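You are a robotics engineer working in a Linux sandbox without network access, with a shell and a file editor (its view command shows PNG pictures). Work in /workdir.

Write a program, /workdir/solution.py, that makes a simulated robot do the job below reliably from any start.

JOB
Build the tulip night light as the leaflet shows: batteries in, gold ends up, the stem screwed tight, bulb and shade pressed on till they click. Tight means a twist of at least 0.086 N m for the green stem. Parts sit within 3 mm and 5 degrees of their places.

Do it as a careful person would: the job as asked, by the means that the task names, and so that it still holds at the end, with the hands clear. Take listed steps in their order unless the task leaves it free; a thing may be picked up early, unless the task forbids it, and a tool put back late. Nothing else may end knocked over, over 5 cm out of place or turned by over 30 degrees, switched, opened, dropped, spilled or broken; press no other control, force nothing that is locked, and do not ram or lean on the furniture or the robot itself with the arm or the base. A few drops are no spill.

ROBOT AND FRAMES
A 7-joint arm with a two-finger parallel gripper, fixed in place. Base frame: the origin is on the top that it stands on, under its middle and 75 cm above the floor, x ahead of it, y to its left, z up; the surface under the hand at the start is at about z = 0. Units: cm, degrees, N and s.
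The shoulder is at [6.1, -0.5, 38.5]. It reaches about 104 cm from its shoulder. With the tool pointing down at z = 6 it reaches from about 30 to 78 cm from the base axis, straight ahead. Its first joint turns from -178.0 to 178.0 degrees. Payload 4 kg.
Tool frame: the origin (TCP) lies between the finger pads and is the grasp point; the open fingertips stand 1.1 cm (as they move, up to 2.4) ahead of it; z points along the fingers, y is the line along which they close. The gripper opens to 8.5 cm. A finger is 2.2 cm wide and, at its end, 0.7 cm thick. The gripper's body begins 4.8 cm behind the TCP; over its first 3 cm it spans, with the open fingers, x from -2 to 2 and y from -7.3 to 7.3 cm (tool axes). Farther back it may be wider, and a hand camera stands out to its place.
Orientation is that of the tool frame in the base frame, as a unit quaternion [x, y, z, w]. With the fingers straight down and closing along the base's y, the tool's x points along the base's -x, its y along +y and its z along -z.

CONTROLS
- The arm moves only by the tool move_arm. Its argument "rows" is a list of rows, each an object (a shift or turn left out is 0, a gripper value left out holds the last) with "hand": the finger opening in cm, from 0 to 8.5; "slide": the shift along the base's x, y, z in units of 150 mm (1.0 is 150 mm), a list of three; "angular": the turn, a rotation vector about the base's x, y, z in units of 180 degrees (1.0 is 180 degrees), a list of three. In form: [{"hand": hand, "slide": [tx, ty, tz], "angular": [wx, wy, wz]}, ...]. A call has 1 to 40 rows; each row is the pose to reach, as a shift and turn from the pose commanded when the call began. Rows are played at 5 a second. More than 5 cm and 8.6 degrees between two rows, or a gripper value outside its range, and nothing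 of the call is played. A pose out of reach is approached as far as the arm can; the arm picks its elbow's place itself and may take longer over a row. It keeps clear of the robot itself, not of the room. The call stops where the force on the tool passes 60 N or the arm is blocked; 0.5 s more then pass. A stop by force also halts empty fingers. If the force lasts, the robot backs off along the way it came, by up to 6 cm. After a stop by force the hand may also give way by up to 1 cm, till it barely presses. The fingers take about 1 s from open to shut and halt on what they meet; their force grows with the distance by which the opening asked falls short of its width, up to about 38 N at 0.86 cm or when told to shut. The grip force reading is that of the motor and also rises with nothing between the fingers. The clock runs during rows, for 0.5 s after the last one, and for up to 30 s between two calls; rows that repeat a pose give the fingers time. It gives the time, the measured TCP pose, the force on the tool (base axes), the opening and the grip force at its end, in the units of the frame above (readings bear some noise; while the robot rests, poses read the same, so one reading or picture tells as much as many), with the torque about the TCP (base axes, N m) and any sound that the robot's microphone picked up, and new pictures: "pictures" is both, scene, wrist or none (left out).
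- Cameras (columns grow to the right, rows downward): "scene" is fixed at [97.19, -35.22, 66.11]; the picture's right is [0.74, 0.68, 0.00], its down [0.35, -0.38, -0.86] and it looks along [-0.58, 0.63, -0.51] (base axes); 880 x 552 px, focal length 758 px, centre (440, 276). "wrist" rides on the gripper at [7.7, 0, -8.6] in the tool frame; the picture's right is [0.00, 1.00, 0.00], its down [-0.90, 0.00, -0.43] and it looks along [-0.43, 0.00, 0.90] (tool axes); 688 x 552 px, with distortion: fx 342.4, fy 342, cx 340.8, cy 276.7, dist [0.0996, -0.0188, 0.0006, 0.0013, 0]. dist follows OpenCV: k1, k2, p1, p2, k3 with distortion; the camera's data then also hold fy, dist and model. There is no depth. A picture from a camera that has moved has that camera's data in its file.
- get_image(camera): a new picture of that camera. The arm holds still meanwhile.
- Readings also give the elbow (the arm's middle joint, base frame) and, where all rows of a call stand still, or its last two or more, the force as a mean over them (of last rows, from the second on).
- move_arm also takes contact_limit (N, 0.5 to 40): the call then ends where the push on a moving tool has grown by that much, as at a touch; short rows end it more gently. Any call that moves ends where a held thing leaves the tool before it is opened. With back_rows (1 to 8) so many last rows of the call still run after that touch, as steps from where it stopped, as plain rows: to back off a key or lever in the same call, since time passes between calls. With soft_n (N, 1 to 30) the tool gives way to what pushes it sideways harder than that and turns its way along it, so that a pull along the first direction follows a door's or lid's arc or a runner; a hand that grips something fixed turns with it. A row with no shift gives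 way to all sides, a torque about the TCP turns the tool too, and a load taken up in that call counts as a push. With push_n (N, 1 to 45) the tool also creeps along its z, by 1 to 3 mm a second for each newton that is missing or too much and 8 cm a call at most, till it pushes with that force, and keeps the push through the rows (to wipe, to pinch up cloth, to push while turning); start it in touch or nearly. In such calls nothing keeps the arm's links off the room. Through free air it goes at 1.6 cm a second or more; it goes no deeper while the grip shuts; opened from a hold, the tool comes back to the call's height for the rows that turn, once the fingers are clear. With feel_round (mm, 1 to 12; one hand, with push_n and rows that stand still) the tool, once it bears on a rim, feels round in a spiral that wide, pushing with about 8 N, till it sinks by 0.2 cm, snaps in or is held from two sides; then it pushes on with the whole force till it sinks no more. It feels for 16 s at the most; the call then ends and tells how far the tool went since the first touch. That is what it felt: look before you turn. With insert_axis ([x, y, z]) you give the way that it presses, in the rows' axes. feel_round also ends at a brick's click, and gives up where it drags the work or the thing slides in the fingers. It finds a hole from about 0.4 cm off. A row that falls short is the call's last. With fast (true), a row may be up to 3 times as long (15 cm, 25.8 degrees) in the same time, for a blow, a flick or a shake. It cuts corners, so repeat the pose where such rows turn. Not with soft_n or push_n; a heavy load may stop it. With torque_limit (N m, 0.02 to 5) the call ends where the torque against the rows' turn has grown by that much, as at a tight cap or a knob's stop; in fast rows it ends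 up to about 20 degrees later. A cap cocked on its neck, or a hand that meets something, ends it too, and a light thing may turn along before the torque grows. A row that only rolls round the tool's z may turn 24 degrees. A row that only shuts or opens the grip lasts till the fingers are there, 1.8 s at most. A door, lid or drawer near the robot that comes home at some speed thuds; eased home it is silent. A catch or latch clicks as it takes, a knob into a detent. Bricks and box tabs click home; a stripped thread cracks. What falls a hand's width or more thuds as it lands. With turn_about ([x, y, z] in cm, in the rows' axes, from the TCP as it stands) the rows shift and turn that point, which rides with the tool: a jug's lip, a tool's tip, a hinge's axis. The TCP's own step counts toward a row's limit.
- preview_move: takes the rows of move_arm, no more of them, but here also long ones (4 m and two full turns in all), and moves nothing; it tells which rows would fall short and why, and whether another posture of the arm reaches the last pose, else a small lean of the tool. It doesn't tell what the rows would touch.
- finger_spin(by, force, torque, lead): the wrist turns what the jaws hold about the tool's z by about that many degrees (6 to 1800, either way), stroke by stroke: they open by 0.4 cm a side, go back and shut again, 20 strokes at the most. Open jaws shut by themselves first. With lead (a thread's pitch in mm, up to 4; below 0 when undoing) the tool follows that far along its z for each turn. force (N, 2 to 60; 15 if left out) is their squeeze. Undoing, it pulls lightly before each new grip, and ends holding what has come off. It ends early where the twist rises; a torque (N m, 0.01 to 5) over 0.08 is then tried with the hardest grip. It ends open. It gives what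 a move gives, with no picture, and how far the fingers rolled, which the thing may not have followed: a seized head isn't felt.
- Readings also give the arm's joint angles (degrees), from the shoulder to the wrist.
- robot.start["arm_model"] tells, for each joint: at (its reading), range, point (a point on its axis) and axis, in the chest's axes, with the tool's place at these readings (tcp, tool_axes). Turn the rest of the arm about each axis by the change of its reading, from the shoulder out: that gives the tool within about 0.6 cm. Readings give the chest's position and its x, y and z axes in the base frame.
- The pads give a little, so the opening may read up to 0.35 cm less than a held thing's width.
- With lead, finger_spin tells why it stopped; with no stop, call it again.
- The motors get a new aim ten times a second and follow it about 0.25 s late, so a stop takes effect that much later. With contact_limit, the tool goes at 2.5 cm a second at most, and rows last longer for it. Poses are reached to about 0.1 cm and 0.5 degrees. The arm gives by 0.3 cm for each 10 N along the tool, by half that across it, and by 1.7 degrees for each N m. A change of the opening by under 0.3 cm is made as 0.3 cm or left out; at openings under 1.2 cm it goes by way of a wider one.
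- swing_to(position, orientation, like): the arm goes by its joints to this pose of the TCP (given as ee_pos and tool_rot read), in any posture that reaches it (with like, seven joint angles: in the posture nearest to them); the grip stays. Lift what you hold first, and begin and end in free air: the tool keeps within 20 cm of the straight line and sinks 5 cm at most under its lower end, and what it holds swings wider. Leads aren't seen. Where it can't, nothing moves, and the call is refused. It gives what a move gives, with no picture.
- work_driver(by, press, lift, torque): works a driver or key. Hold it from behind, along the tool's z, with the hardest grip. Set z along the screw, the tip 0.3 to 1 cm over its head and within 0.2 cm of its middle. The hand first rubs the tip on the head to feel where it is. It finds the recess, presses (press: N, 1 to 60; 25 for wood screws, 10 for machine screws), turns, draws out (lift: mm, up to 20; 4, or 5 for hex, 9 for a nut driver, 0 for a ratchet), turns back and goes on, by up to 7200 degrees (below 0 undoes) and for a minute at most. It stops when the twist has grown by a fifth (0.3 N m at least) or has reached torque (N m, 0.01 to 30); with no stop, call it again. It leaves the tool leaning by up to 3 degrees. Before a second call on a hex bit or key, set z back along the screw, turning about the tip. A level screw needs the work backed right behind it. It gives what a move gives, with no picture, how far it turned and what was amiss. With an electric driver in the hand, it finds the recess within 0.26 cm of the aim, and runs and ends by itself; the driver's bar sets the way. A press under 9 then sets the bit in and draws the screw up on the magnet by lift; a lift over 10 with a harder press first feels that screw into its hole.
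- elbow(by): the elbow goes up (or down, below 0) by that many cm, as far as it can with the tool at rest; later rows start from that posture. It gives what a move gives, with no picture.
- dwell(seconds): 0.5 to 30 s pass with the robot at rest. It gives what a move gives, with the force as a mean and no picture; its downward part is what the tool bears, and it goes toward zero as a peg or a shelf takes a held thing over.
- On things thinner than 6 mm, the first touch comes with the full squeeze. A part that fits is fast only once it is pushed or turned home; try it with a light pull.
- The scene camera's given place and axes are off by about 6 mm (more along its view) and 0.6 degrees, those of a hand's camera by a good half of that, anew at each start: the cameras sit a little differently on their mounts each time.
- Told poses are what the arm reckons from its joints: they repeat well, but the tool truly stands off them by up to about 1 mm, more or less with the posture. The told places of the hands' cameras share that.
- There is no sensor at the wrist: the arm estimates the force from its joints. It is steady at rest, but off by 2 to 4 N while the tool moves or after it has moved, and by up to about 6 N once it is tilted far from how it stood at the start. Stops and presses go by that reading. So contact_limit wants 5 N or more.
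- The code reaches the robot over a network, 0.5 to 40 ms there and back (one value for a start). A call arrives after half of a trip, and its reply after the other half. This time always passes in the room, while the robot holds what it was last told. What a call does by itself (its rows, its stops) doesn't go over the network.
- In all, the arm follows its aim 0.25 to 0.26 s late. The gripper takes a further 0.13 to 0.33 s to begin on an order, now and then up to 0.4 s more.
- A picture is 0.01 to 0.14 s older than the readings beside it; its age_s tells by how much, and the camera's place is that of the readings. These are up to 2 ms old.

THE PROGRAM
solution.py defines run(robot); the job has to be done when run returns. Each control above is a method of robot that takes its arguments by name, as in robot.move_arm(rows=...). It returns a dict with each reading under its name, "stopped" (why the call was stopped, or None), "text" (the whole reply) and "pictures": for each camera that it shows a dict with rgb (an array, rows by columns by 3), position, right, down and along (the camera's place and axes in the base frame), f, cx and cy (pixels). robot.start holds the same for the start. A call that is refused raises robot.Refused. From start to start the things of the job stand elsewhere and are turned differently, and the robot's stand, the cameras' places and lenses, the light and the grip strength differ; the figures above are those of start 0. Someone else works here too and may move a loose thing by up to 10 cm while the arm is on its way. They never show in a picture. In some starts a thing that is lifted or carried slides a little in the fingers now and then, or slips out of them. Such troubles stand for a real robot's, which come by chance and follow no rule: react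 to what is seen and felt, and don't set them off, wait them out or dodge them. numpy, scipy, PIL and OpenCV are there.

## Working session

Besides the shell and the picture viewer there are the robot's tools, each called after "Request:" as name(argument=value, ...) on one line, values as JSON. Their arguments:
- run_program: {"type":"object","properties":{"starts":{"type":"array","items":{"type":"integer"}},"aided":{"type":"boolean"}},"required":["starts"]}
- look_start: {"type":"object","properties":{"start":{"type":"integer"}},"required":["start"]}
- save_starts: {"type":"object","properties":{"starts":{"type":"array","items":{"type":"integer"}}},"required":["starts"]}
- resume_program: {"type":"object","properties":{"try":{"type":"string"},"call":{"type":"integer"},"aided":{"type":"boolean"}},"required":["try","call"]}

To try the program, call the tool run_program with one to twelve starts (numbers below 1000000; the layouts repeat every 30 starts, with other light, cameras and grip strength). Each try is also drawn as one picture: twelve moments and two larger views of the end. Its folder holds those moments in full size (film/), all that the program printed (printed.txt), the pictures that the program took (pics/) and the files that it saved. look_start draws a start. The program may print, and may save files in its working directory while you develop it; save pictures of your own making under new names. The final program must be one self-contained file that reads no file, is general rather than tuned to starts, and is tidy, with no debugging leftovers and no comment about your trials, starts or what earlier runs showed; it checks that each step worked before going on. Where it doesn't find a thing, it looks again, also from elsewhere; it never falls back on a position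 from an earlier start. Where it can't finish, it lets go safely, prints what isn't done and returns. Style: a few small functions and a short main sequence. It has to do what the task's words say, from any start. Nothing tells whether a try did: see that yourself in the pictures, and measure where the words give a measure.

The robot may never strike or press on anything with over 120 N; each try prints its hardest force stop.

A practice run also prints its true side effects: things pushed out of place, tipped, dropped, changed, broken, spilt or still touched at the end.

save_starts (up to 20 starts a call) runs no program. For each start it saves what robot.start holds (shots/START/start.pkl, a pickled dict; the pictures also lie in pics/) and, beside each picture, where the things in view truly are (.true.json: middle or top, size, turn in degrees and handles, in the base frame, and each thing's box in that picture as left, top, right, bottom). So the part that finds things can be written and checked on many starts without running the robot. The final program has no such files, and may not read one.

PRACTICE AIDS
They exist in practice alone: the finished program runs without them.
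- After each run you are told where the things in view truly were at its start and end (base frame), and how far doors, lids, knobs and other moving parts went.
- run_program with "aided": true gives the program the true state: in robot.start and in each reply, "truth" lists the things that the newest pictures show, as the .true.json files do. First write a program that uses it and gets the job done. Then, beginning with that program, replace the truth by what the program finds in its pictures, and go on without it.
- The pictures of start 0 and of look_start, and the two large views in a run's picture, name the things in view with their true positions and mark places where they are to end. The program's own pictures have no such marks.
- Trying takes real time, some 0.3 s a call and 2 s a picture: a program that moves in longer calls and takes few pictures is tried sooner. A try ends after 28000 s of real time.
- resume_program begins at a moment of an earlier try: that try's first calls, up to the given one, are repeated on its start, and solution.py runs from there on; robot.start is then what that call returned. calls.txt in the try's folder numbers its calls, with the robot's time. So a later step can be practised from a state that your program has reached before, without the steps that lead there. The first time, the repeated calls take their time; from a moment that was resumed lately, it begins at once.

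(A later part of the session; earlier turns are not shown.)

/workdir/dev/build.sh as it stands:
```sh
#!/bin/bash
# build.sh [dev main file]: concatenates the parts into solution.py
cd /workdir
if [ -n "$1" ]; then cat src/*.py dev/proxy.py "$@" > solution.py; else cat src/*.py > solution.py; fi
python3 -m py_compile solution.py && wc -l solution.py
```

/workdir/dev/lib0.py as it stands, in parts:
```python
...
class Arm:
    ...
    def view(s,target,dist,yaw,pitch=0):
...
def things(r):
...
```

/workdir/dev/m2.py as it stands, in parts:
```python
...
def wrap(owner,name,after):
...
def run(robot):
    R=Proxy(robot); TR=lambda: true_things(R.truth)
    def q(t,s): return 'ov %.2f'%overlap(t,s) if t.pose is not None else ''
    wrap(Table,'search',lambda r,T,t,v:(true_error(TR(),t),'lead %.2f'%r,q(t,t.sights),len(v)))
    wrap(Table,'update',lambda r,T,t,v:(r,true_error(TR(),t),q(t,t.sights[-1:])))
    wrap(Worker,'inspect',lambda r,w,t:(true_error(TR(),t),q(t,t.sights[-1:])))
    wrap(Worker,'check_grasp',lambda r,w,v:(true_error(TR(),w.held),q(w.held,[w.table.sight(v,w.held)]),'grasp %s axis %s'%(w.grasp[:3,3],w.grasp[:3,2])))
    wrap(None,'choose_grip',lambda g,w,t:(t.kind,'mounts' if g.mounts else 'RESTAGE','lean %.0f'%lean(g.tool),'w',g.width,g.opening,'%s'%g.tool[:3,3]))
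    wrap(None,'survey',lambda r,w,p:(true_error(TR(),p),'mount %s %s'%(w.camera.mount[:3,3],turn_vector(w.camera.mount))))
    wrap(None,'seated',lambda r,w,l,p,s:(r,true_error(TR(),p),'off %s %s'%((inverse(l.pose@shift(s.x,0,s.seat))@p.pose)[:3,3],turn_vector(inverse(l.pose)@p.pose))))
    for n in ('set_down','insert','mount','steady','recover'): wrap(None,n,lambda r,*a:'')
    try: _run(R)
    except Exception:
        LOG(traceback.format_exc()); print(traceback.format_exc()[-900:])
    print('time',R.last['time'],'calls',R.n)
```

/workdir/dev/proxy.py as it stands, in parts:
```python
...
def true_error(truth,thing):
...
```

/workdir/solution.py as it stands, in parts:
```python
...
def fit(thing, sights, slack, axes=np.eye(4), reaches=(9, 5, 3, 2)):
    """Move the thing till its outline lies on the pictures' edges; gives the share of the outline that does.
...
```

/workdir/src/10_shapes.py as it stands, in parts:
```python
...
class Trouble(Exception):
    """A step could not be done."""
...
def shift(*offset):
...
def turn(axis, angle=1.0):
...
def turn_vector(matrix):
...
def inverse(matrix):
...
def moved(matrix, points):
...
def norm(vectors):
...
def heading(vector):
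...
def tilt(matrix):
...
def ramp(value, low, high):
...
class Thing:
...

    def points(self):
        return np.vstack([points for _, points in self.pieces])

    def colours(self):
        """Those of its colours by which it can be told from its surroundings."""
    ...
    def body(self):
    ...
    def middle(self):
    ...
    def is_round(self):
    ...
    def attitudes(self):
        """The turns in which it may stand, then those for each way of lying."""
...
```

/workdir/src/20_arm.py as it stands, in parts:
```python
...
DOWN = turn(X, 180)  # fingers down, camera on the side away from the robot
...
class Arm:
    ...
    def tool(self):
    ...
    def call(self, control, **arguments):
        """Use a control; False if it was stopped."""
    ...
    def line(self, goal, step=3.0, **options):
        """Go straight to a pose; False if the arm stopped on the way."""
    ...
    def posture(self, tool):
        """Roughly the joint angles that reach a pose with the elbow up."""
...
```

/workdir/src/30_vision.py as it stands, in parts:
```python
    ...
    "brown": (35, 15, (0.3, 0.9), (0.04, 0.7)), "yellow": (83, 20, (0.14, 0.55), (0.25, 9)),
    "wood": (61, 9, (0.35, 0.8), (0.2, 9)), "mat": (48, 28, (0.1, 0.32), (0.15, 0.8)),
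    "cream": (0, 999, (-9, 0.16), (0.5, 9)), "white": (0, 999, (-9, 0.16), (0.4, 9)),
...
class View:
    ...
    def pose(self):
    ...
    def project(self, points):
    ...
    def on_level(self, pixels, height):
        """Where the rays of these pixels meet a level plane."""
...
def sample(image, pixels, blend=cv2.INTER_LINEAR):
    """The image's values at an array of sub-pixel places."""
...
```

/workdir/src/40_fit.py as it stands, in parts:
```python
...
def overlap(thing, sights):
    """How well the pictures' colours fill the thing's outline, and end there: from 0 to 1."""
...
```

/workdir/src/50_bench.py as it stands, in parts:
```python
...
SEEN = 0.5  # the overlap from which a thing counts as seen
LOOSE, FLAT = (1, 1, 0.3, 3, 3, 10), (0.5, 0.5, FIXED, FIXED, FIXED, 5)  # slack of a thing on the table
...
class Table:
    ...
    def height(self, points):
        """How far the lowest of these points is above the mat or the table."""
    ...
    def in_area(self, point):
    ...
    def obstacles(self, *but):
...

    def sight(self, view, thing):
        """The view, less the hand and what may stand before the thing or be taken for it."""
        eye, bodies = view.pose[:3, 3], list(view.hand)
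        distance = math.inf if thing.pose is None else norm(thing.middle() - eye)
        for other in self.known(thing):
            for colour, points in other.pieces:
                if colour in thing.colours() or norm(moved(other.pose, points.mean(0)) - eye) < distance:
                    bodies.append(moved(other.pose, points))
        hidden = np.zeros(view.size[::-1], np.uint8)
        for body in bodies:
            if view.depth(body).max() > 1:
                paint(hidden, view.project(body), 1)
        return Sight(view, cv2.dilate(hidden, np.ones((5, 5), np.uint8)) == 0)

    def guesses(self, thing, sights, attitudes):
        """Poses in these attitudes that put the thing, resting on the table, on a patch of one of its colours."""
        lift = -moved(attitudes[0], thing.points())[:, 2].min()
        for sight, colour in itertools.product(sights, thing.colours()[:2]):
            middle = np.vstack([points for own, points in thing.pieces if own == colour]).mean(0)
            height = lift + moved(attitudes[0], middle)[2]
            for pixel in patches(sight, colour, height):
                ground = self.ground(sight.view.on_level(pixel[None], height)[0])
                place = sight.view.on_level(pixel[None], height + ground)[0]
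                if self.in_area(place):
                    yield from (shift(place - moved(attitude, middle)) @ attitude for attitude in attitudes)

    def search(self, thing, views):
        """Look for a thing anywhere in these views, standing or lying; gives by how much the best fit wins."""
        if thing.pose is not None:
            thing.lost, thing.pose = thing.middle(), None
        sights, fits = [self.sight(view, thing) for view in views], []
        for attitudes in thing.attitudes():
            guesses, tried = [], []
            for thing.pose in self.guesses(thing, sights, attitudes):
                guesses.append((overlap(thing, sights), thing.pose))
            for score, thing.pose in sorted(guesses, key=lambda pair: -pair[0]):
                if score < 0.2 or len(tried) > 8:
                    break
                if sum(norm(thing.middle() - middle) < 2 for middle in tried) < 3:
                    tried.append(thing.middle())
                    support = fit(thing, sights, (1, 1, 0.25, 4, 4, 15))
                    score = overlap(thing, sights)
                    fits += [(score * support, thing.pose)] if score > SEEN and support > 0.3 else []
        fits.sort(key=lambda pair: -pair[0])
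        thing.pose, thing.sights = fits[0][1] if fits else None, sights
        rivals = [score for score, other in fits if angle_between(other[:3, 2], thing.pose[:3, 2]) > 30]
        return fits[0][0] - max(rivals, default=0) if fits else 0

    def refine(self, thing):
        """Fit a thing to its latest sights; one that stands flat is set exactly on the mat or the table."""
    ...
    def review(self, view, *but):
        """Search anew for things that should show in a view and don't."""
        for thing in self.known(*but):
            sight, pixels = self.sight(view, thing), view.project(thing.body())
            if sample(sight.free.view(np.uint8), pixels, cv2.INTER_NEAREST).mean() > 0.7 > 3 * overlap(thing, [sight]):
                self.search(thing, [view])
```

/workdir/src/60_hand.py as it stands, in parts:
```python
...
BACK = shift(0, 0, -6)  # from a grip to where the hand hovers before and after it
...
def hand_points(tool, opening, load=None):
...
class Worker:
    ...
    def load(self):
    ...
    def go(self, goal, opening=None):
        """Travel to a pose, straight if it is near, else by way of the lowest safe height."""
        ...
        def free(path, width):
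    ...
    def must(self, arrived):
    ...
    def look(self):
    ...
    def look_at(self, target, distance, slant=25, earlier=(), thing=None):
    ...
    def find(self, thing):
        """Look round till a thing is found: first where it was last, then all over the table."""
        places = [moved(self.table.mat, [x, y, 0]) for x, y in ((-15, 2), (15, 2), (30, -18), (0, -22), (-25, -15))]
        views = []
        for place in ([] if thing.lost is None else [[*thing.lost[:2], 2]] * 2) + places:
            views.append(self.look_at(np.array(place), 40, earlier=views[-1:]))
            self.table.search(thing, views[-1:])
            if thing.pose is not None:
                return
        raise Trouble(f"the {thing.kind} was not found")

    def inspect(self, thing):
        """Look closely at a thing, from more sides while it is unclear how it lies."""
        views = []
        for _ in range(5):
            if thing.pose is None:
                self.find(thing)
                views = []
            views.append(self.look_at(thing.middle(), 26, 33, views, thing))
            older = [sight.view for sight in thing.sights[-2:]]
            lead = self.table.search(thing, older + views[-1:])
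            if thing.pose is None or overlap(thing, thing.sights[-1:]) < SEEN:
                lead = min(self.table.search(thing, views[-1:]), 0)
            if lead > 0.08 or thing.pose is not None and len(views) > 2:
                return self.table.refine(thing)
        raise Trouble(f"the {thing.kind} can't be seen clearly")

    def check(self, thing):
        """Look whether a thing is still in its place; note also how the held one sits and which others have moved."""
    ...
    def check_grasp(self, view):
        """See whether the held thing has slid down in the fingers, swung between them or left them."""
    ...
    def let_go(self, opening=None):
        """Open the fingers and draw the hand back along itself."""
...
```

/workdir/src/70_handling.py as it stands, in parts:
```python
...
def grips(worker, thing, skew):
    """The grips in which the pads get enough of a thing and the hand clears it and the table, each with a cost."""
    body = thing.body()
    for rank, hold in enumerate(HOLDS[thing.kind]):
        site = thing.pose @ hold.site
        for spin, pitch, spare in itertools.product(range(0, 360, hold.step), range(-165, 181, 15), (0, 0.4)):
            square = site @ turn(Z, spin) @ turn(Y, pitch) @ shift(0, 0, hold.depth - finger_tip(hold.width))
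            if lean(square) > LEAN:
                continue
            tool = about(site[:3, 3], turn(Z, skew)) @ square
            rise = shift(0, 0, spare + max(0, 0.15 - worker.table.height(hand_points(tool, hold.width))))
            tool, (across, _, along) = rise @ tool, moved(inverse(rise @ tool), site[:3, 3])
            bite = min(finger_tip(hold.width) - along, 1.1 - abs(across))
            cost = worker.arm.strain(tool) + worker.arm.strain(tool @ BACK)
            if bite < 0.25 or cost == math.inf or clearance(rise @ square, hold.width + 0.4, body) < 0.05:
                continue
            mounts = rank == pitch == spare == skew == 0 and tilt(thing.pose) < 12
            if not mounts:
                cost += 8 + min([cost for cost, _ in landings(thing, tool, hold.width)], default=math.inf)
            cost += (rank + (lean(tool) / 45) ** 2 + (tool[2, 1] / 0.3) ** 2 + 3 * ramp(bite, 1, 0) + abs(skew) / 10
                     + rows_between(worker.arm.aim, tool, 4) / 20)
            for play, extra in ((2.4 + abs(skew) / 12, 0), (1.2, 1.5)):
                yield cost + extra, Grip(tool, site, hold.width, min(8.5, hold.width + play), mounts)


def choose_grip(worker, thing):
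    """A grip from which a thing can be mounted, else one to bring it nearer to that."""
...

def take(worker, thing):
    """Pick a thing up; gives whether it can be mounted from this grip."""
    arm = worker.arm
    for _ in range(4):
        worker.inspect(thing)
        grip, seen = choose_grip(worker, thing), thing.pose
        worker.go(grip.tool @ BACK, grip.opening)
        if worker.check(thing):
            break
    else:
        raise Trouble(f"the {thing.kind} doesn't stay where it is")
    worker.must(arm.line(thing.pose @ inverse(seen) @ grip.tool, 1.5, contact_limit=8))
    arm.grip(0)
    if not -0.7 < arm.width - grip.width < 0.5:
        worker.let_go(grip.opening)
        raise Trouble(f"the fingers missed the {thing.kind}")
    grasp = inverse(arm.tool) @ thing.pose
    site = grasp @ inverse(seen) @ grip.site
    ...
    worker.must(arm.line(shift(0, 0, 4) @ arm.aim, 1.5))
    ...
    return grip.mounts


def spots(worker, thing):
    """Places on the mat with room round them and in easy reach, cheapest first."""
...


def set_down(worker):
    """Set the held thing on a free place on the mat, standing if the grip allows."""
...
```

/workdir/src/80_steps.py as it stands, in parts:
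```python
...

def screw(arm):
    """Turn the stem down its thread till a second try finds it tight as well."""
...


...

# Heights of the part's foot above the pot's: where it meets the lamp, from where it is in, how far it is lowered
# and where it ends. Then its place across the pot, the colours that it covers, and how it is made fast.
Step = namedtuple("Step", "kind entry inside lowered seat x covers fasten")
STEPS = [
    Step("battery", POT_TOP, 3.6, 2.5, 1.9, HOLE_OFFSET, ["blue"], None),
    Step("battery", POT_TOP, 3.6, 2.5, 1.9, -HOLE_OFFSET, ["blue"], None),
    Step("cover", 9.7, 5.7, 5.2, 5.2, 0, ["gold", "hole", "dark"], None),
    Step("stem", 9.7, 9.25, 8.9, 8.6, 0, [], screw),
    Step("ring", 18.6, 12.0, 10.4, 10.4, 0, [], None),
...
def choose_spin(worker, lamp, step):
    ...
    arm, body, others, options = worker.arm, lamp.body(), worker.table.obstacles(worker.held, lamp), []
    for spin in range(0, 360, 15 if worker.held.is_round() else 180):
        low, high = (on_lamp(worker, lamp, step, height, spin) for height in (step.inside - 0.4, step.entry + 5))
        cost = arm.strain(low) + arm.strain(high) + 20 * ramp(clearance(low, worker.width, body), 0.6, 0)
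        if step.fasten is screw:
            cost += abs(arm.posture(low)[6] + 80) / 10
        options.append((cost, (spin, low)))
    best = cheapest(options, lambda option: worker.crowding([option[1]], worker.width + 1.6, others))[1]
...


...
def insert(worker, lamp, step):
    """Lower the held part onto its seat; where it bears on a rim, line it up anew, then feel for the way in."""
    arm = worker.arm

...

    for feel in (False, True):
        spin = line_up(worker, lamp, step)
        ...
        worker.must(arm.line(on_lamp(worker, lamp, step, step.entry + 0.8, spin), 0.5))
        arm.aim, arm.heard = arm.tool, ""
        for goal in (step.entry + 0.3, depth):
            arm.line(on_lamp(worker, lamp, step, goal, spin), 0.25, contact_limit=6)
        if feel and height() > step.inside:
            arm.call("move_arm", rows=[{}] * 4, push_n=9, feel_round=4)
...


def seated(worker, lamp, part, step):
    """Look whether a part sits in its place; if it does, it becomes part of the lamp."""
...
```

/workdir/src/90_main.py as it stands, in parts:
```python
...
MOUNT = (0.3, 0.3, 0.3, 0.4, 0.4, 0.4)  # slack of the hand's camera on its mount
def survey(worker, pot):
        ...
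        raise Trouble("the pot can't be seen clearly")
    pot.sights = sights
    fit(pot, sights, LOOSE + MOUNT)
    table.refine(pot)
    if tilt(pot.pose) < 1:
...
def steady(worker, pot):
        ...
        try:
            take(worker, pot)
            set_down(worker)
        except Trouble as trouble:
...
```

```bash
cd /workdir && python3 - <<'EOF'
import re
def sub(path, old, new):
    s=open(path).read(); assert s.count(old)==1, (path, old, s.count(old)); open(path,'w').write(s.replace(old,new))
sub('src/30_vision.py','"wood": (61, 9, (0.35, 0.8), (0.2, 9))','"wood": (57, 11, (0.32, 0.8), (0.2, 9))')

p='src/50_bench.py'
sub(p,'''    def sight(self, view, thing):
        """The view, less the hand and what may stand before the thing or be taken for it."""
        eye, bodies = view.pose[:3, 3], list(view.hand)
        distance = math.inf if thing.pose is None else norm(thing.middle() - eye)
''','''    def sight(self, view, thing, distance=None):
        """The view, less the hand and what may be taken for the thing or stands nearer than it (or than a distance)."""
        eye, bodies = view.pose[:3, 3], list(view.hand)
        distance = norm(thing.middle() - eye) if distance is None else distance
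''')
sub(p,'''    def guesses(self, thing, sights, attitudes):
        """Poses in these attitudes that put the thing, resting on the table, on a patch of one of its colours."""
        lift = -moved(attitudes[0], thing.points())[:, 2].min()
''','''    def guesses(self, thing, sights, attitudes, aloft):
        """Poses in these attitudes that put the thing on a patch of one of its colours."""
        lift, others = -moved(attitudes[0], thing.points())[:, 2].min(), cKDTree(self.obstacles(thing))
''')
sub(p,'''                place = sight.view.on_level(pixel[None], height + ground)[0]
                if self.in_area(place):
                    yield from (shift(place - moved(attitude, middle)) @ attitude for attitude in attitudes)

    def search(self, thing, views):
        """Look for a thing anywhere in these views, standing or lying; gives by how much the best fit wins."""
        if thing.pose is not None:
            thing.lost, thing.pose = thing.middle(), None
        sights, fits = [self.sight(view, thing) for view in views], []
''','''                for level in np.arange(2, 21, 1.5) if aloft else [ground]:
                    place = sight.view.on_level(pixel[None], height + level)[0]
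                    if others.query(place - height * Z)[0] < 2 if aloft else self.in_area(place):
                        yield from (shift(place - moved(attitude, middle)) @ attitude for attitude in attitudes)

    def search(self, thing, views, aloft=False):
        """Look for a thing standing or lying on the table, or aloft on another; gives by how much the best fit wins."""
        if thing.pose is not None:
            thing.lost, thing.pose = thing.middle(), None
        sights, fits = [self.sight(view, thing, 0 if aloft else math.inf) for view in views], []
''')
sub(p,'self.guesses(thing, sights, attitudes):','self.guesses(thing, sights, attitudes, aloft):')
sub(p,'fit(thing, sights, (1, 1, 0.25, 4, 4, 15))','fit(thing, sights, (1, 1, 1, 15, 15, 15) if aloft else (1, 1, 0.25, 4, 4, 15))')
sub(p,'''            sight, pixels = self.sight(view, thing), view.project(thing.body())
            if sample(sight.free.view(np.uint8), pixels, cv2.INTER_NEAREST).mean() > 0.7 > 3 * overlap(thing, [sight]):
                self.search(thing, [view])
''','''            sight, pixels, before = self.sight(view, thing), view.project(thing.body()), thing.pose
            if sample(sight.free.view(np.uint8), pixels, cv2.INTER_NEAREST).mean() > 0.7 > 3 * overlap(thing, [sight]):
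                self.search(thing, [view])
                thing.pose = before if thing.pose is None else thing.pose
''')

p='src/60_hand.py'
sub(p,'''            self.table.search(thing, views[-1:])
            if thing.pose is not None:
                return
''','''            self.table.search(thing, views[-1:])
            if thing.pose is None and len(views) > 1:
                self.table.search(thing, views[-2:], aloft=True)
            if thing.pose is not None:
                return
''')
sub(p,'''            older = [sight.view for sight in thing.sights[-2:]]
            lead = self.table.search(thing, older + views[-1:])
            if thing.pose is None or overlap(thing, thing.sights[-1:]) < SEEN:
                lead = min(self.table.search(thing, views[-1:]), 0)
''','''            latest = [sight.view for sight in thing.sights[-2:]] + views[-1:]
            for aloft in (False, True)[:len(latest)]:
                lead = self.table.search(thing, latest, aloft)
                if thing.pose is not None and min(overlap(thing, [sight]) for sight in thing.sights[-2:]) > SEEN:
                    break
            else:
                lead = min(self.table.search(thing, views[-1:]), 0)
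''')

p='src/70_handling.py'
sub(p,'''    body = thing.body()
    for rank, hold''','''    body = thing.body()
    floor = 0.15 + ramp(worker.table.height(body), 1, 1.5) * worker.table.height(body)
    for rank, hold''')
sub(p,'max(0, 0.15 - worker.table.height(hand_points(tool, hold.width)))','max(0, floor - worker.table.height(hand_points(tool, hold.width)))')
s=open(p).read()
a=s.index('def take('); b=s.index('def spots(')
s=s[:a]+'''def grab(worker, thing):
    """Shut the fingers on a thing; gives whether it can be mounted from this grip."""
    arm = worker.arm
    for _ in range(4):
        worker.inspect(thing)
        grip, seen = choose_grip(worker, thing), thing.pose
        worker.go(grip.tool @ BACK, grip.opening)
        if worker.check(thing):
            break
    else:
        raise Trouble(f"the {thing.kind} doesn't stay where it is")
    goal = thing.pose @ inverse(seen) @ grip.tool
    worker.must(arm.line(goal, 1.5, contact_limit=8) or norm((arm.tool - goal)[:3, 3]) < 0.4)
    arm.grip(0)
    if not -0.7 < arm.width - grip.width < 0.5:
        worker.let_go(grip.opening)
        raise Trouble(f"the fingers missed the {thing.kind}")
    grasp = inverse(arm.tool) @ thing.pose
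    site = grasp @ inverse(seen) @ grip.site
    worker.held, worker.grasp, worker.width = thing, shift(0, -site[1, 3], 0) @ grasp, arm.width
    return grip.mounts


def lift(worker):
    """Lift the held thing till it is clear of the others, and look how it sits in the fingers."""
    others = cKDTree(worker.table.obstacles(worker.held))
    tools = [shift(0, 0, height) @ worker.arm.aim for height in range(4, 13)]
    clear = next((tool for tool in tools if others.query(moved(tool, worker.load()))[0].min() > 1.2), tools[-1])
    worker.must(worker.arm.line(clear, 1.5))
    worker.check_grasp(worker.look())


'''+s[b:]
open(p,'w').write(s)

p='src/80_steps.py'
s=open(p).read()
a=s.index('def screw('); b=s.index('# Heights of')
s=s[:a]+'''def screw(worker, lamp):
    """Turn the stem down its thread, each turn from right over the post, till a second try finds it tight as well."""
    arm, tight = worker.arm, False
    above = shift(*lamp.pose[:2, 3], arm.tool[2, 3]) @ turn(Z, heading(arm.tool[:3, 0])) @ DOWN
    arm.grip(worker.width + 1)
    for _ in range(10):
        arm.aim = arm.tool
        worker.must(arm.line(above))
        was_tight, tight = tight, not arm.call("finger_spin", by=360, force=15, torque=0.12, lead=4)
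        if tight and "twist" not in arm.state["stopped"]:
            raise Trouble(f"screwing stopped: {arm.state['stopped']}")
        if tight and was_tight and abs(arm.state["fingers rolled"]) < 20:
            return
    raise Trouble("the stem doesn't get tight")


def press(worker, _):
    """Push harder step by step till the part clicks home, then ease off."""
    arm = worker.arm
    for force in (12, 17, 21, 24, 27, 30, 30):
        if "snap" not in arm.heard:
            arm.call("move_arm", rows=[{}] * 8, push_n=force)
    arm.call("move_arm", rows=[{}] * 6, push_n=2)
    if "snap" not in arm.heard:
        raise Trouble("no click was heard")


'''+s[b:]
s=s.replace('''    """Lower the held part onto its seat; where it bears on a rim, line it up anew, then feel for the way in."""''','''    """Lower the held part onto its seat; where it bears on a rim, feel for the way in, else line it up anew."""''')
s=s.replace('for feel in (False, True):','for _ in range(2):').replace('if feel and height() > step.inside:','if height() > step.inside:').replace('arm.aim, arm.heard = arm.tool, ""','arm.aim = arm.tool')
a=s.index('def seated(')
s=s[:a]+'''def seat_gap(worker, lamp, part, step):
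    """Look how far a part is off its seat; infinite if it isn't there or leans."""
    table, views, before = worker.table, [], (lamp.pieces, part.pieces)
    seat, gap = lamp.pose @ shift(step.x, 0, step.seat), math.inf
    lamp.pieces, part.pieces = map(step.uncovered, before)
    try:
        while len(views) < 3 and gap > 0.3:
            views.append(worker.look_at(moved(seat, part.points().mean(0)), 28, 35, views, lamp))
            part.pose = seat
            part.sights = [table.sight(view, part) for view in views]
            part.pose = max((overlap(part, part.sights), yaw, part.pose) for yaw, part.pose in enumerate(
                seat @ attitude for attitude in part.attitudes()[0]))[2]
            fit(part, part.sights, (0.12, 0.12, 0.6, 2, 2, 6))
            seen, off = overlap(part, part.sights) > SEEN, inverse(seat) @ part.pose
            gap = norm(off[:3, 3]) if seen and tilt(off) < 5 else math.inf
    finally:
        lamp.pieces, part.pieces = before
    if not seen:
        part.pose, part.lost = None, seat[:3, 3]
    return gap


def join(table, lamp, part, step):
    """Count a mounted part to the lamp from now on."""
    seat = shift(step.x, 0, step.seat) @ turn(Z, heading((inverse(lamp.pose) @ part.pose)[:3, 0]))
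    lamp.pieces = step.uncovered(lamp.pieces + [(colour, moved(seat, points)) for colour, points in part.pieces])
    table.things.remove(part)
    lamp.sights = [table.sight(sight.view, lamp) for sight in part.sights]


def recover(worker):
    """Lift the hand clear and set down what it still holds."""
    try:
        worker.arm.line(shift(0, 0, 3) @ worker.arm.aim)
        if worker.held:
            worker.check_grasp(worker.look())
            set_down(worker)
    except Trouble as trouble:
        print(trouble)


def fit_on(worker, lamp, part, step, placed):
    """Put a part on the lamp, unless it is placed there, and make it fast; False if it was only set down anew."""
    ready = not worker.held and grab(worker, part)
    worker.arm.heard = ""
    if not (ready and placed and step.fasten):
        lift(worker)
        if not ready:
            set_down(worker)
            return False
        insert(worker, lamp, step)
    try:
        if step.fasten:
            step.fasten(worker, lamp)
    finally:
        worker.let_go()
    return True


def mount(worker, lamp, step):
    """Do one step, trying anew till the part is seen in its place."""
    part, gap = next(thing for thing in worker.table.things if thing.kind == step.kind), math.inf
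    for _ in range(9):
        try:
            fast = fit_on(worker, lamp, part, step, gap < 0.7)
        except Trouble as trouble:
            print(trouble)
            recover(worker)
            fast = not step.fasten
        place = part.lost if part.pose is None else part.middle()
        near = not worker.held and place is not None and norm((place - lamp.pose[:3, 3])[:2]) < 7
        gap = seat_gap(worker, lamp, part, step) if near else math.inf
        if fast and gap < 0.3:
            return join(worker.table, lamp, part, step)
    raise Trouble(f"the {step.kind} could not be mounted")
'''
s=s.replace('''Step = namedtuple("Step", "kind entry inside lowered seat x covers fasten")
STEPS''','''class Step(namedtuple("Step", "kind entry inside lowered seat x covers fasten")):
    def uncovered(self, pieces):
        return [piece for piece in pieces if piece[0] not in self.covers]


STEPS''')
open(p,'w').write(s)

p='src/90_main.py'
sub(p,'''            take(worker, pot)
''','''            grab(worker, pot)
            lift(worker)
''')
sub(p,'''    pot.sights = sights
    fit(pot, sights, LOOSE + MOUNT)
''','''    pot.sights = sights[-3:]
    sights += [sight for sight in (table.sight(view, pot) for view in views) if overlap(pot, [sight]) > SEEN + 0.2]
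    fit(pot, sights, LOOSE + MOUNT)
''')
EOF
sed -n 1,200p src/80_steps.py | grep -n "covers" 
```

```text
33:# and where it ends. Then its place across the pot, the colours that it covers, and how it is made fast.
34:class Step(namedtuple("Step", "kind entry inside lowered seat x covers fasten")):
36:        return [piece for piece in pieces if piece[0] not in self.covers]
```

```bash
cd /workdir && python3 - <<'EOF'
def sub(path, old, new):
    s=open(path).read(); assert s.count(old)==1, (path, old, s.count(old)); open(path,'w').write(s.replace(old,new))
p='src/80_steps.py'
s=open(p).read()
a=s.index('def seat_gap('); b=s.index('def recover(')
s=s[:a]+'''def may_be_on(worker, lamp, part):
    """Whether a part was let go or lost above the lamp."""
    if worker.held or part.pose is not None and worker.table.height(part.body()) < 1:
        return False
    place = part.lost if part.pose is None else part.middle()
    return place is not None and norm((place - lamp.pose[:3, 3])[:2]) < 8


def seat_gap(worker, lamp, part, step):
    """Look how far a part is off its seat; infinite if it leans or isn't there."""
    table, views, before = worker.table, [], (lamp.pieces, part.pieces)
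    seat, gap = shift(step.x, 0, step.seat), math.inf
    lamp.pieces, part.pieces = map(step.uncovered, before)
    try:
        while len(views) < 3 and gap > 0.3:
            views.append(worker.look_at(part.at(lamp.pose @ seat).middle(), 28, 35, views, lamp))
            lamp.sights, part.sights = ([table.sight(view, thing) for view in views] for thing in (lamp, part))
            table.refine(lamp)
            guesses = [lamp.pose @ seat @ attitude for attitude in part.attitudes()[0]]
            part.pose = max(guesses, key=lambda guess: overlap(part.at(guess), part.sights))
            fit(part, part.sights, (0.12, 0.12, 0.6, 2, 2, 6))
            seen, off = overlap(part, part.sights) > SEEN, inverse(lamp.pose @ seat) @ part.pose
            gap = norm(off[:3, 3]) if seen and tilt(off) < 5 else math.inf
    finally:
        lamp.pieces, part.pieces = before
    if not seen:
        part.pose, part.lost = None, part.middle()
    return gap


def join(table, lamp, part, step):
    """Count a mounted part to the lamp from now on."""
    seat = shift(step.x, 0, step.seat) @ turn(Z, heading((inverse(lamp.pose) @ part.pose)[:3, 0]))
    lamp.pieces = step.uncovered(lamp.pieces + [(colour, moved(seat, points)) for colour, points in part.pieces])
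    table.things.remove(part)


'''+s[b:]
a=s.index('def fit_on(')
s=s[:a]+'''def put_on(worker, lamp, part, step, placed):
    """Bring a part to its seat, unless it is placed there, or else to a better place; gives whether it was made fast."""
    ready = not worker.held and grab(worker, part)
    worker.arm.heard = ""
    if not (ready and placed and step.fasten):
        lift(worker)
        if not ready:
            set_down(worker)
            return False
        insert(worker, lamp, step)
    try:
        if step.fasten:
            step.fasten(worker, lamp)
    finally:
        worker.let_go()
    return bool(step.fasten)


def mount(worker, lamp, step):
    """Do one step, trying anew till the part is seen in its place."""
    part, fast = next(thing for thing in worker.table.things if thing.kind == step.kind), False
    for _ in range(10):
        try:
            if lamp.pose is None:
                worker.inspect(lamp)
            gap = seat_gap(worker, lamp, part, step) if fast or may_be_on(worker, lamp, part) else math.inf
            if gap < 0.3 and (fast or not step.fasten):
                return join(worker.table, lamp, part, step)
            if fast:
                worker.inspect(lamp)
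            else:
                fast = put_on(worker, lamp, part, step, gap < 0.7)
        except Trouble as trouble:
            print(trouble)
            recover(worker)
    raise Trouble(f"the {step.kind} could not be mounted")
'''
s=s.replace('''    for spin in range(0, 360, 15 if worker.held.is_round() else 180):''','''    for spin in range(0, 360, 15):''')
s=s.replace('''        if step.fasten is screw:
            cost += abs(arm.posture(low)[6] + 80) / 10
''','''        cost += abs(arm.posture(low)[6] + 80) / 10 if step.fasten is screw else 0
        cost += 5 if spin % 180 and not worker.held.is_round() else 0
''')
open(p,'w').write(s)
sub('src/10_shapes.py','''    def points(self):''','''    def at(self, pose):
        self.pose = pose
        return self

    def points(self):''')
s=open('dev/m2.py').read()
s=s.replace("lambda r,T,t,v:(true_error(TR(),t),'lead %.2f'%r,q(t,t.sights),len(v)))","lambda r,T,t,v,aloft=False:(true_error(TR(),t),'lead %.2f'%r,q(t,t.sights),len(v),'ALOFT'*aloft))")
s=s.replace("""    wrap(None,'seated',lambda r,w,l,p,s:(r,true_error(TR(),p),'off %s %s'%((inverse(l.pose@shift(s.x,0,s.seat))@p.pose)[:3,3],turn_vector(inverse(l.pose)@p.pose))))""",
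"""    wrap(None,'seat_gap',lambda r,w,l,p,s:('%.2f'%r,true_error(TR(),p),true_error(TR(),l),q(p,p.sights),p.pose is not None and 'off %s tilt %.1f'%((inverse(l.pose@shift(s.x,0,s.seat))@p.pose)[:3,3],tilt(inverse(l.pose)@p.pose))))""")
open('dev/m2.py','w').write(s)
EOF
cat dev/t_search.py | head -40; dev/build.sh dev/m2.py
```

```text
exec(open('/workdir/dev/rec.py').read())
for run in sys.argv[1:]:
    w,things,V=replay(run); T=w.table; T.mat,_=find_mat(V[:2],w.arm.shoulder); pot=things[0]
    tr=[x for v in V[::-1] for x in true_things(v.truth)]
    T.search(pot,V[:2]); print(run,true_error(tr,pot))
    fit(pot,[T.sight(v,pot) for v in V[:5]],(1,1,.3,3,3,10,.3,.3,.3,.4,.4,.4)); print(true_error(tr,pot),w.camera.mount[:3,3],turn_vector(w.camera.mount))
    for t in things[1:]:
        t0=time.process_time(); lead=T.search(t,V[:2]); print('  ',true_error(tr,t),'lead %.2f'%lead,'%.1fs'%(time.process_time()-t0), t.pose is not None and 'ov %.2f sup %.2f'%(overlap(t,t.sights),fit(t,t.sights,[.001]*6,reaches=(2,))))
    for t in things[2:]:
        if t.pose is None: continue
        near=sorted(V,key=lambda v:norm(t.middle()-v.pose[:3,3])+.03*norm(v.project(t.middle())-v.centre))
        lead=T.search(t,V[:2]+near[1:2]); T.refine(t); print('  close',true_error(tr,t),'lead %.2f'%lead,'ov %.2f sup %.2f'%(overlap(t,t.sights),fit(t,t.sights,[.001]*6,reaches=(2,))))
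1368 solution.py
```

```bash
cd /workdir && python3 dev/t_search.py 011_start3 011_start17 011_start26 012_start2 2>&1 | grep -v close | cut -c1-170
```

```text
011_start3 pot [29.77 40.52  5.45] tilt 1.0 ERR [-0.13 -0.08 -0.05] true tilt 0 dyaw -1
pot [29.97 40.62  5.34] tilt 0.6 ERR [ 0.07  0.02 -0.16] true tilt 0 dyaw -0 [ 0.22 -0.2   0.09] [-0.01 -0.1  -0.02]
   stand [31.03 25.38  1.32] tilt 12.1 ERR [ 0.03 -0.12 -0.18] true tilt 0 lead 0.70 0.1s ov 0.84 sup 0.81
   cover [36.6  16.16  2.21] tilt 1.8 ERR [ 0.    0.06 -0.09] true tilt 0 lead 0.78 0.2s ov 0.94 sup 0.83
   shade [46.96  0.66  2.21] tilt 104.7 ERR [ 0.06  0.16 -0.09] true tilt 109 lead 0.10 0.3s ov 0.88 sup 0.52
   stem [51.97 28.6   5.37] tilt 0.3 ERR [ 0.07 -0.   -0.23] true tilt 0 lead 0.68 0.5s ov 0.98 sup 0.70
   ring [69.28 30.12  3.5 ] tilt 1.4 ERR [ 0.08 -0.08 -0.3 ] true tilt 0 dyaw 0 lead 0.36 0.3s ov 0.95 sup 0.84
   battery [41.51 35.68  3.22] tilt 0.3 ERR [ 0.11 -0.02  0.12] true tilt 0 lead 0.38 0.3s ov 0.72 sup 0.52
   battery [41.47 32.49  3.15] tilt 1.2 ERR [ 0.07 -0.01  0.05] true tilt 0 lead 0.25 0.1s ov 0.57 sup 0.45
   bulb [56.78 19.36  2.11] tilt 1.7 ERR [-0.02 -0.04  0.01] true tilt 0 lead 0.47 0.3s ov 0.97 sup 0.69
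011_start17 pot [ 62.98 -16.42   5.56] tilt 3.7 ERR [ 0.08 -0.22  0.06] true tilt 0 dyaw 1
pot [ 62.8  -16.18   5.38] tilt 0.4 ERR [-0.1   0.02 -0.12] true tilt 0 dyaw 0 [-0.13 -0.15  0.59] [-0.51  0.22 -0.16]
   stand [ 46.97 -11.     1.48] tilt 1.1 ERR [-0.03 -0.1  -0.02] true tilt 0 lead 0.81 0.1s ov 0.92 sup 0.88
   cover [48.87  2.91  2.24] tilt 0.5 ERR [-0.03 -0.09 -0.06] true tilt 0 lead 0.80 0.2s ov 0.96 sup 0.84
   shade [ 52.38 -48.17   2.26] tilt 178.8 ERR [-0.12 -0.07 -0.44] true tilt 180 lead 0.07 0.2s ov 0.95 sup 0.75
   stem [ 57.73 -32.75   5.47] tilt 0.5 ERR [-0.07 -0.05 -0.13] true tilt 0 lead 0.69 0.5s ov 0.98 sup 0.71
   ring [ 54.1  -23.93   3.76] tilt 0.9 ERR [-0.1  -0.03 -0.04] true tilt 0 dyaw 0 lead 0.59 0.3s ov 1.00 sup 0.84
   battery [ 63.14 -29.65   3.17] tilt 0.5 ERR [-0.06  0.05  0.07] true tilt 0 lead 0.43 0.2s ov 0.68 sup 0.65
   battery [ 52.78 -32.6    3.08] tilt 0.5 ERR [-0.02 -0.   -0.02] true tilt 0 lead 0.39 0.1s ov 0.66 sup 0.59
   bulb [ 77.1  -26.79   2.01] tilt 0.8 ERR [-0.1   0.01 -0.09] true tilt 0 lead 0.32 0.2s ov 0.97 sup 0.71
011_start26 pot [ 61.56 -13.74   4.85] tilt 1.0 ERR [ 0.06  0.06 -0.65] true tilt 0 dyaw -0
pot [ 61.49 -13.84   5.24] tilt 0.5 ERR [-0.01 -0.04 -0.26] true tilt 0 dyaw -0 [ 0.03  0.24 -0.44] [0.23 0.03 0.04]
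   stand [ 46.16 -10.76   1.31] tilt 0.8 ERR [-0.04  0.04 -0.19] true tilt 0 lead 0.80 0.1s ov 0.92 sup 0.87
   cover [48.48  2.05  2.29] tilt 0.5 ERR [-0.02 -0.15 -0.01] true tilt 0 lead 0.80 0.2s ov 0.96 sup 0.83
   shade [ 78.74 -20.51   2.93] tilt 0.9 ERR [ 0.04  0.09 -0.37] true tilt 0 lead 0.14 0.5s ov 0.93 sup 0.82
   stem [ 90.44 -36.86   1.09] tilt 88.8 ERR [ 0.14  0.04 -0.61] true tilt 86 lead 0.65 0.4s ov 0.85 sup 0.76
   ring [ 57.13 -33.64   3.5 ] tilt 0.9 ERR [ 0.03 -0.04 -0.3 ] true tilt 0 dyaw 1 lead 0.61 0.3s ov 1.00 sup 0.84
   battery [ 50.77 -22.51   3.  ] tilt 0.3 ERR [-0.03 -0.01 -0.1 ] true tilt 0 lead 0.34 0.3s ov 0.81 sup 0.69
   battery [39.87 -6.89  3.07] tilt 0.4 ERR [-0.03  0.01 -0.03] true tilt 0 lead 0.25 0.2s ov 0.82 sup 0.57
   bulb [ 67.51 -40.35   1.82] tilt 1.1 ERR [ 0.01  0.05 -0.28] true tilt 0 lead 0.51 0.3s ov 0.99 sup 0.82
012_start2 pot [63.28 30.87  5.06] tilt 1.1 ERR [ 0.28  0.37 -0.34] true tilt 0 dyaw -0
pot [63.01 30.51  5.53] tilt 0.5 ERR [0.01 0.01 0.03] true tilt 0 dyaw -0 [-0.1   0.17 -0.29] [-0.42  0.03  0.13]
   stand [32.63 24.18  1.44] tilt 1.0 ERR [ 0.03 -0.52 -0.06] true tilt 0 lead 0.40 0.1s ov 0.73 sup 0.55
   cover [25.96 39.79  2.24] tilt 0.5 ERR [ 0.06  0.09 -0.06] true tilt 0 lead 0.75 0.2s ov 0.98 sup 0.78
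   shade [51.78 13.88  3.21] tilt 3.2 ERR [-0.02  0.08  0.01] true tilt 0 lead 0.18 0.3s ov 0.95 sup 0.71
   stem [41.92 26.65  5.62] tilt 0.1 ERR [0.02 0.05 0.02] true tilt 0 lead 0.68 0.4s ov 0.97 sup 0.71
   ring [39.17 16.72  3.85] tilt 1.8 ERR [-0.13  0.22  0.05] true tilt 0 dyaw -0 lead 0.44 0.3s ov 0.99 sup 0.78
   battery [49.5  25.07  3.18] tilt 0.3 ERR [0.   0.07 0.08] true tilt 0 lead 0.41 0.3s ov 0.60 sup 0.67
   battery [44.78 38.14  3.16] tilt 0.8 ERR [0.08 0.04 0.06] true tilt 0 lead 0.38 0.2s ov 0.60 sup 0.62
   bulb [74.12 40.57  2.18] tilt 3.9 ERR [0.12 0.07 0.08] true tilt 0 lead 0.04 0.4s ov 0.84 sup 0.61
```

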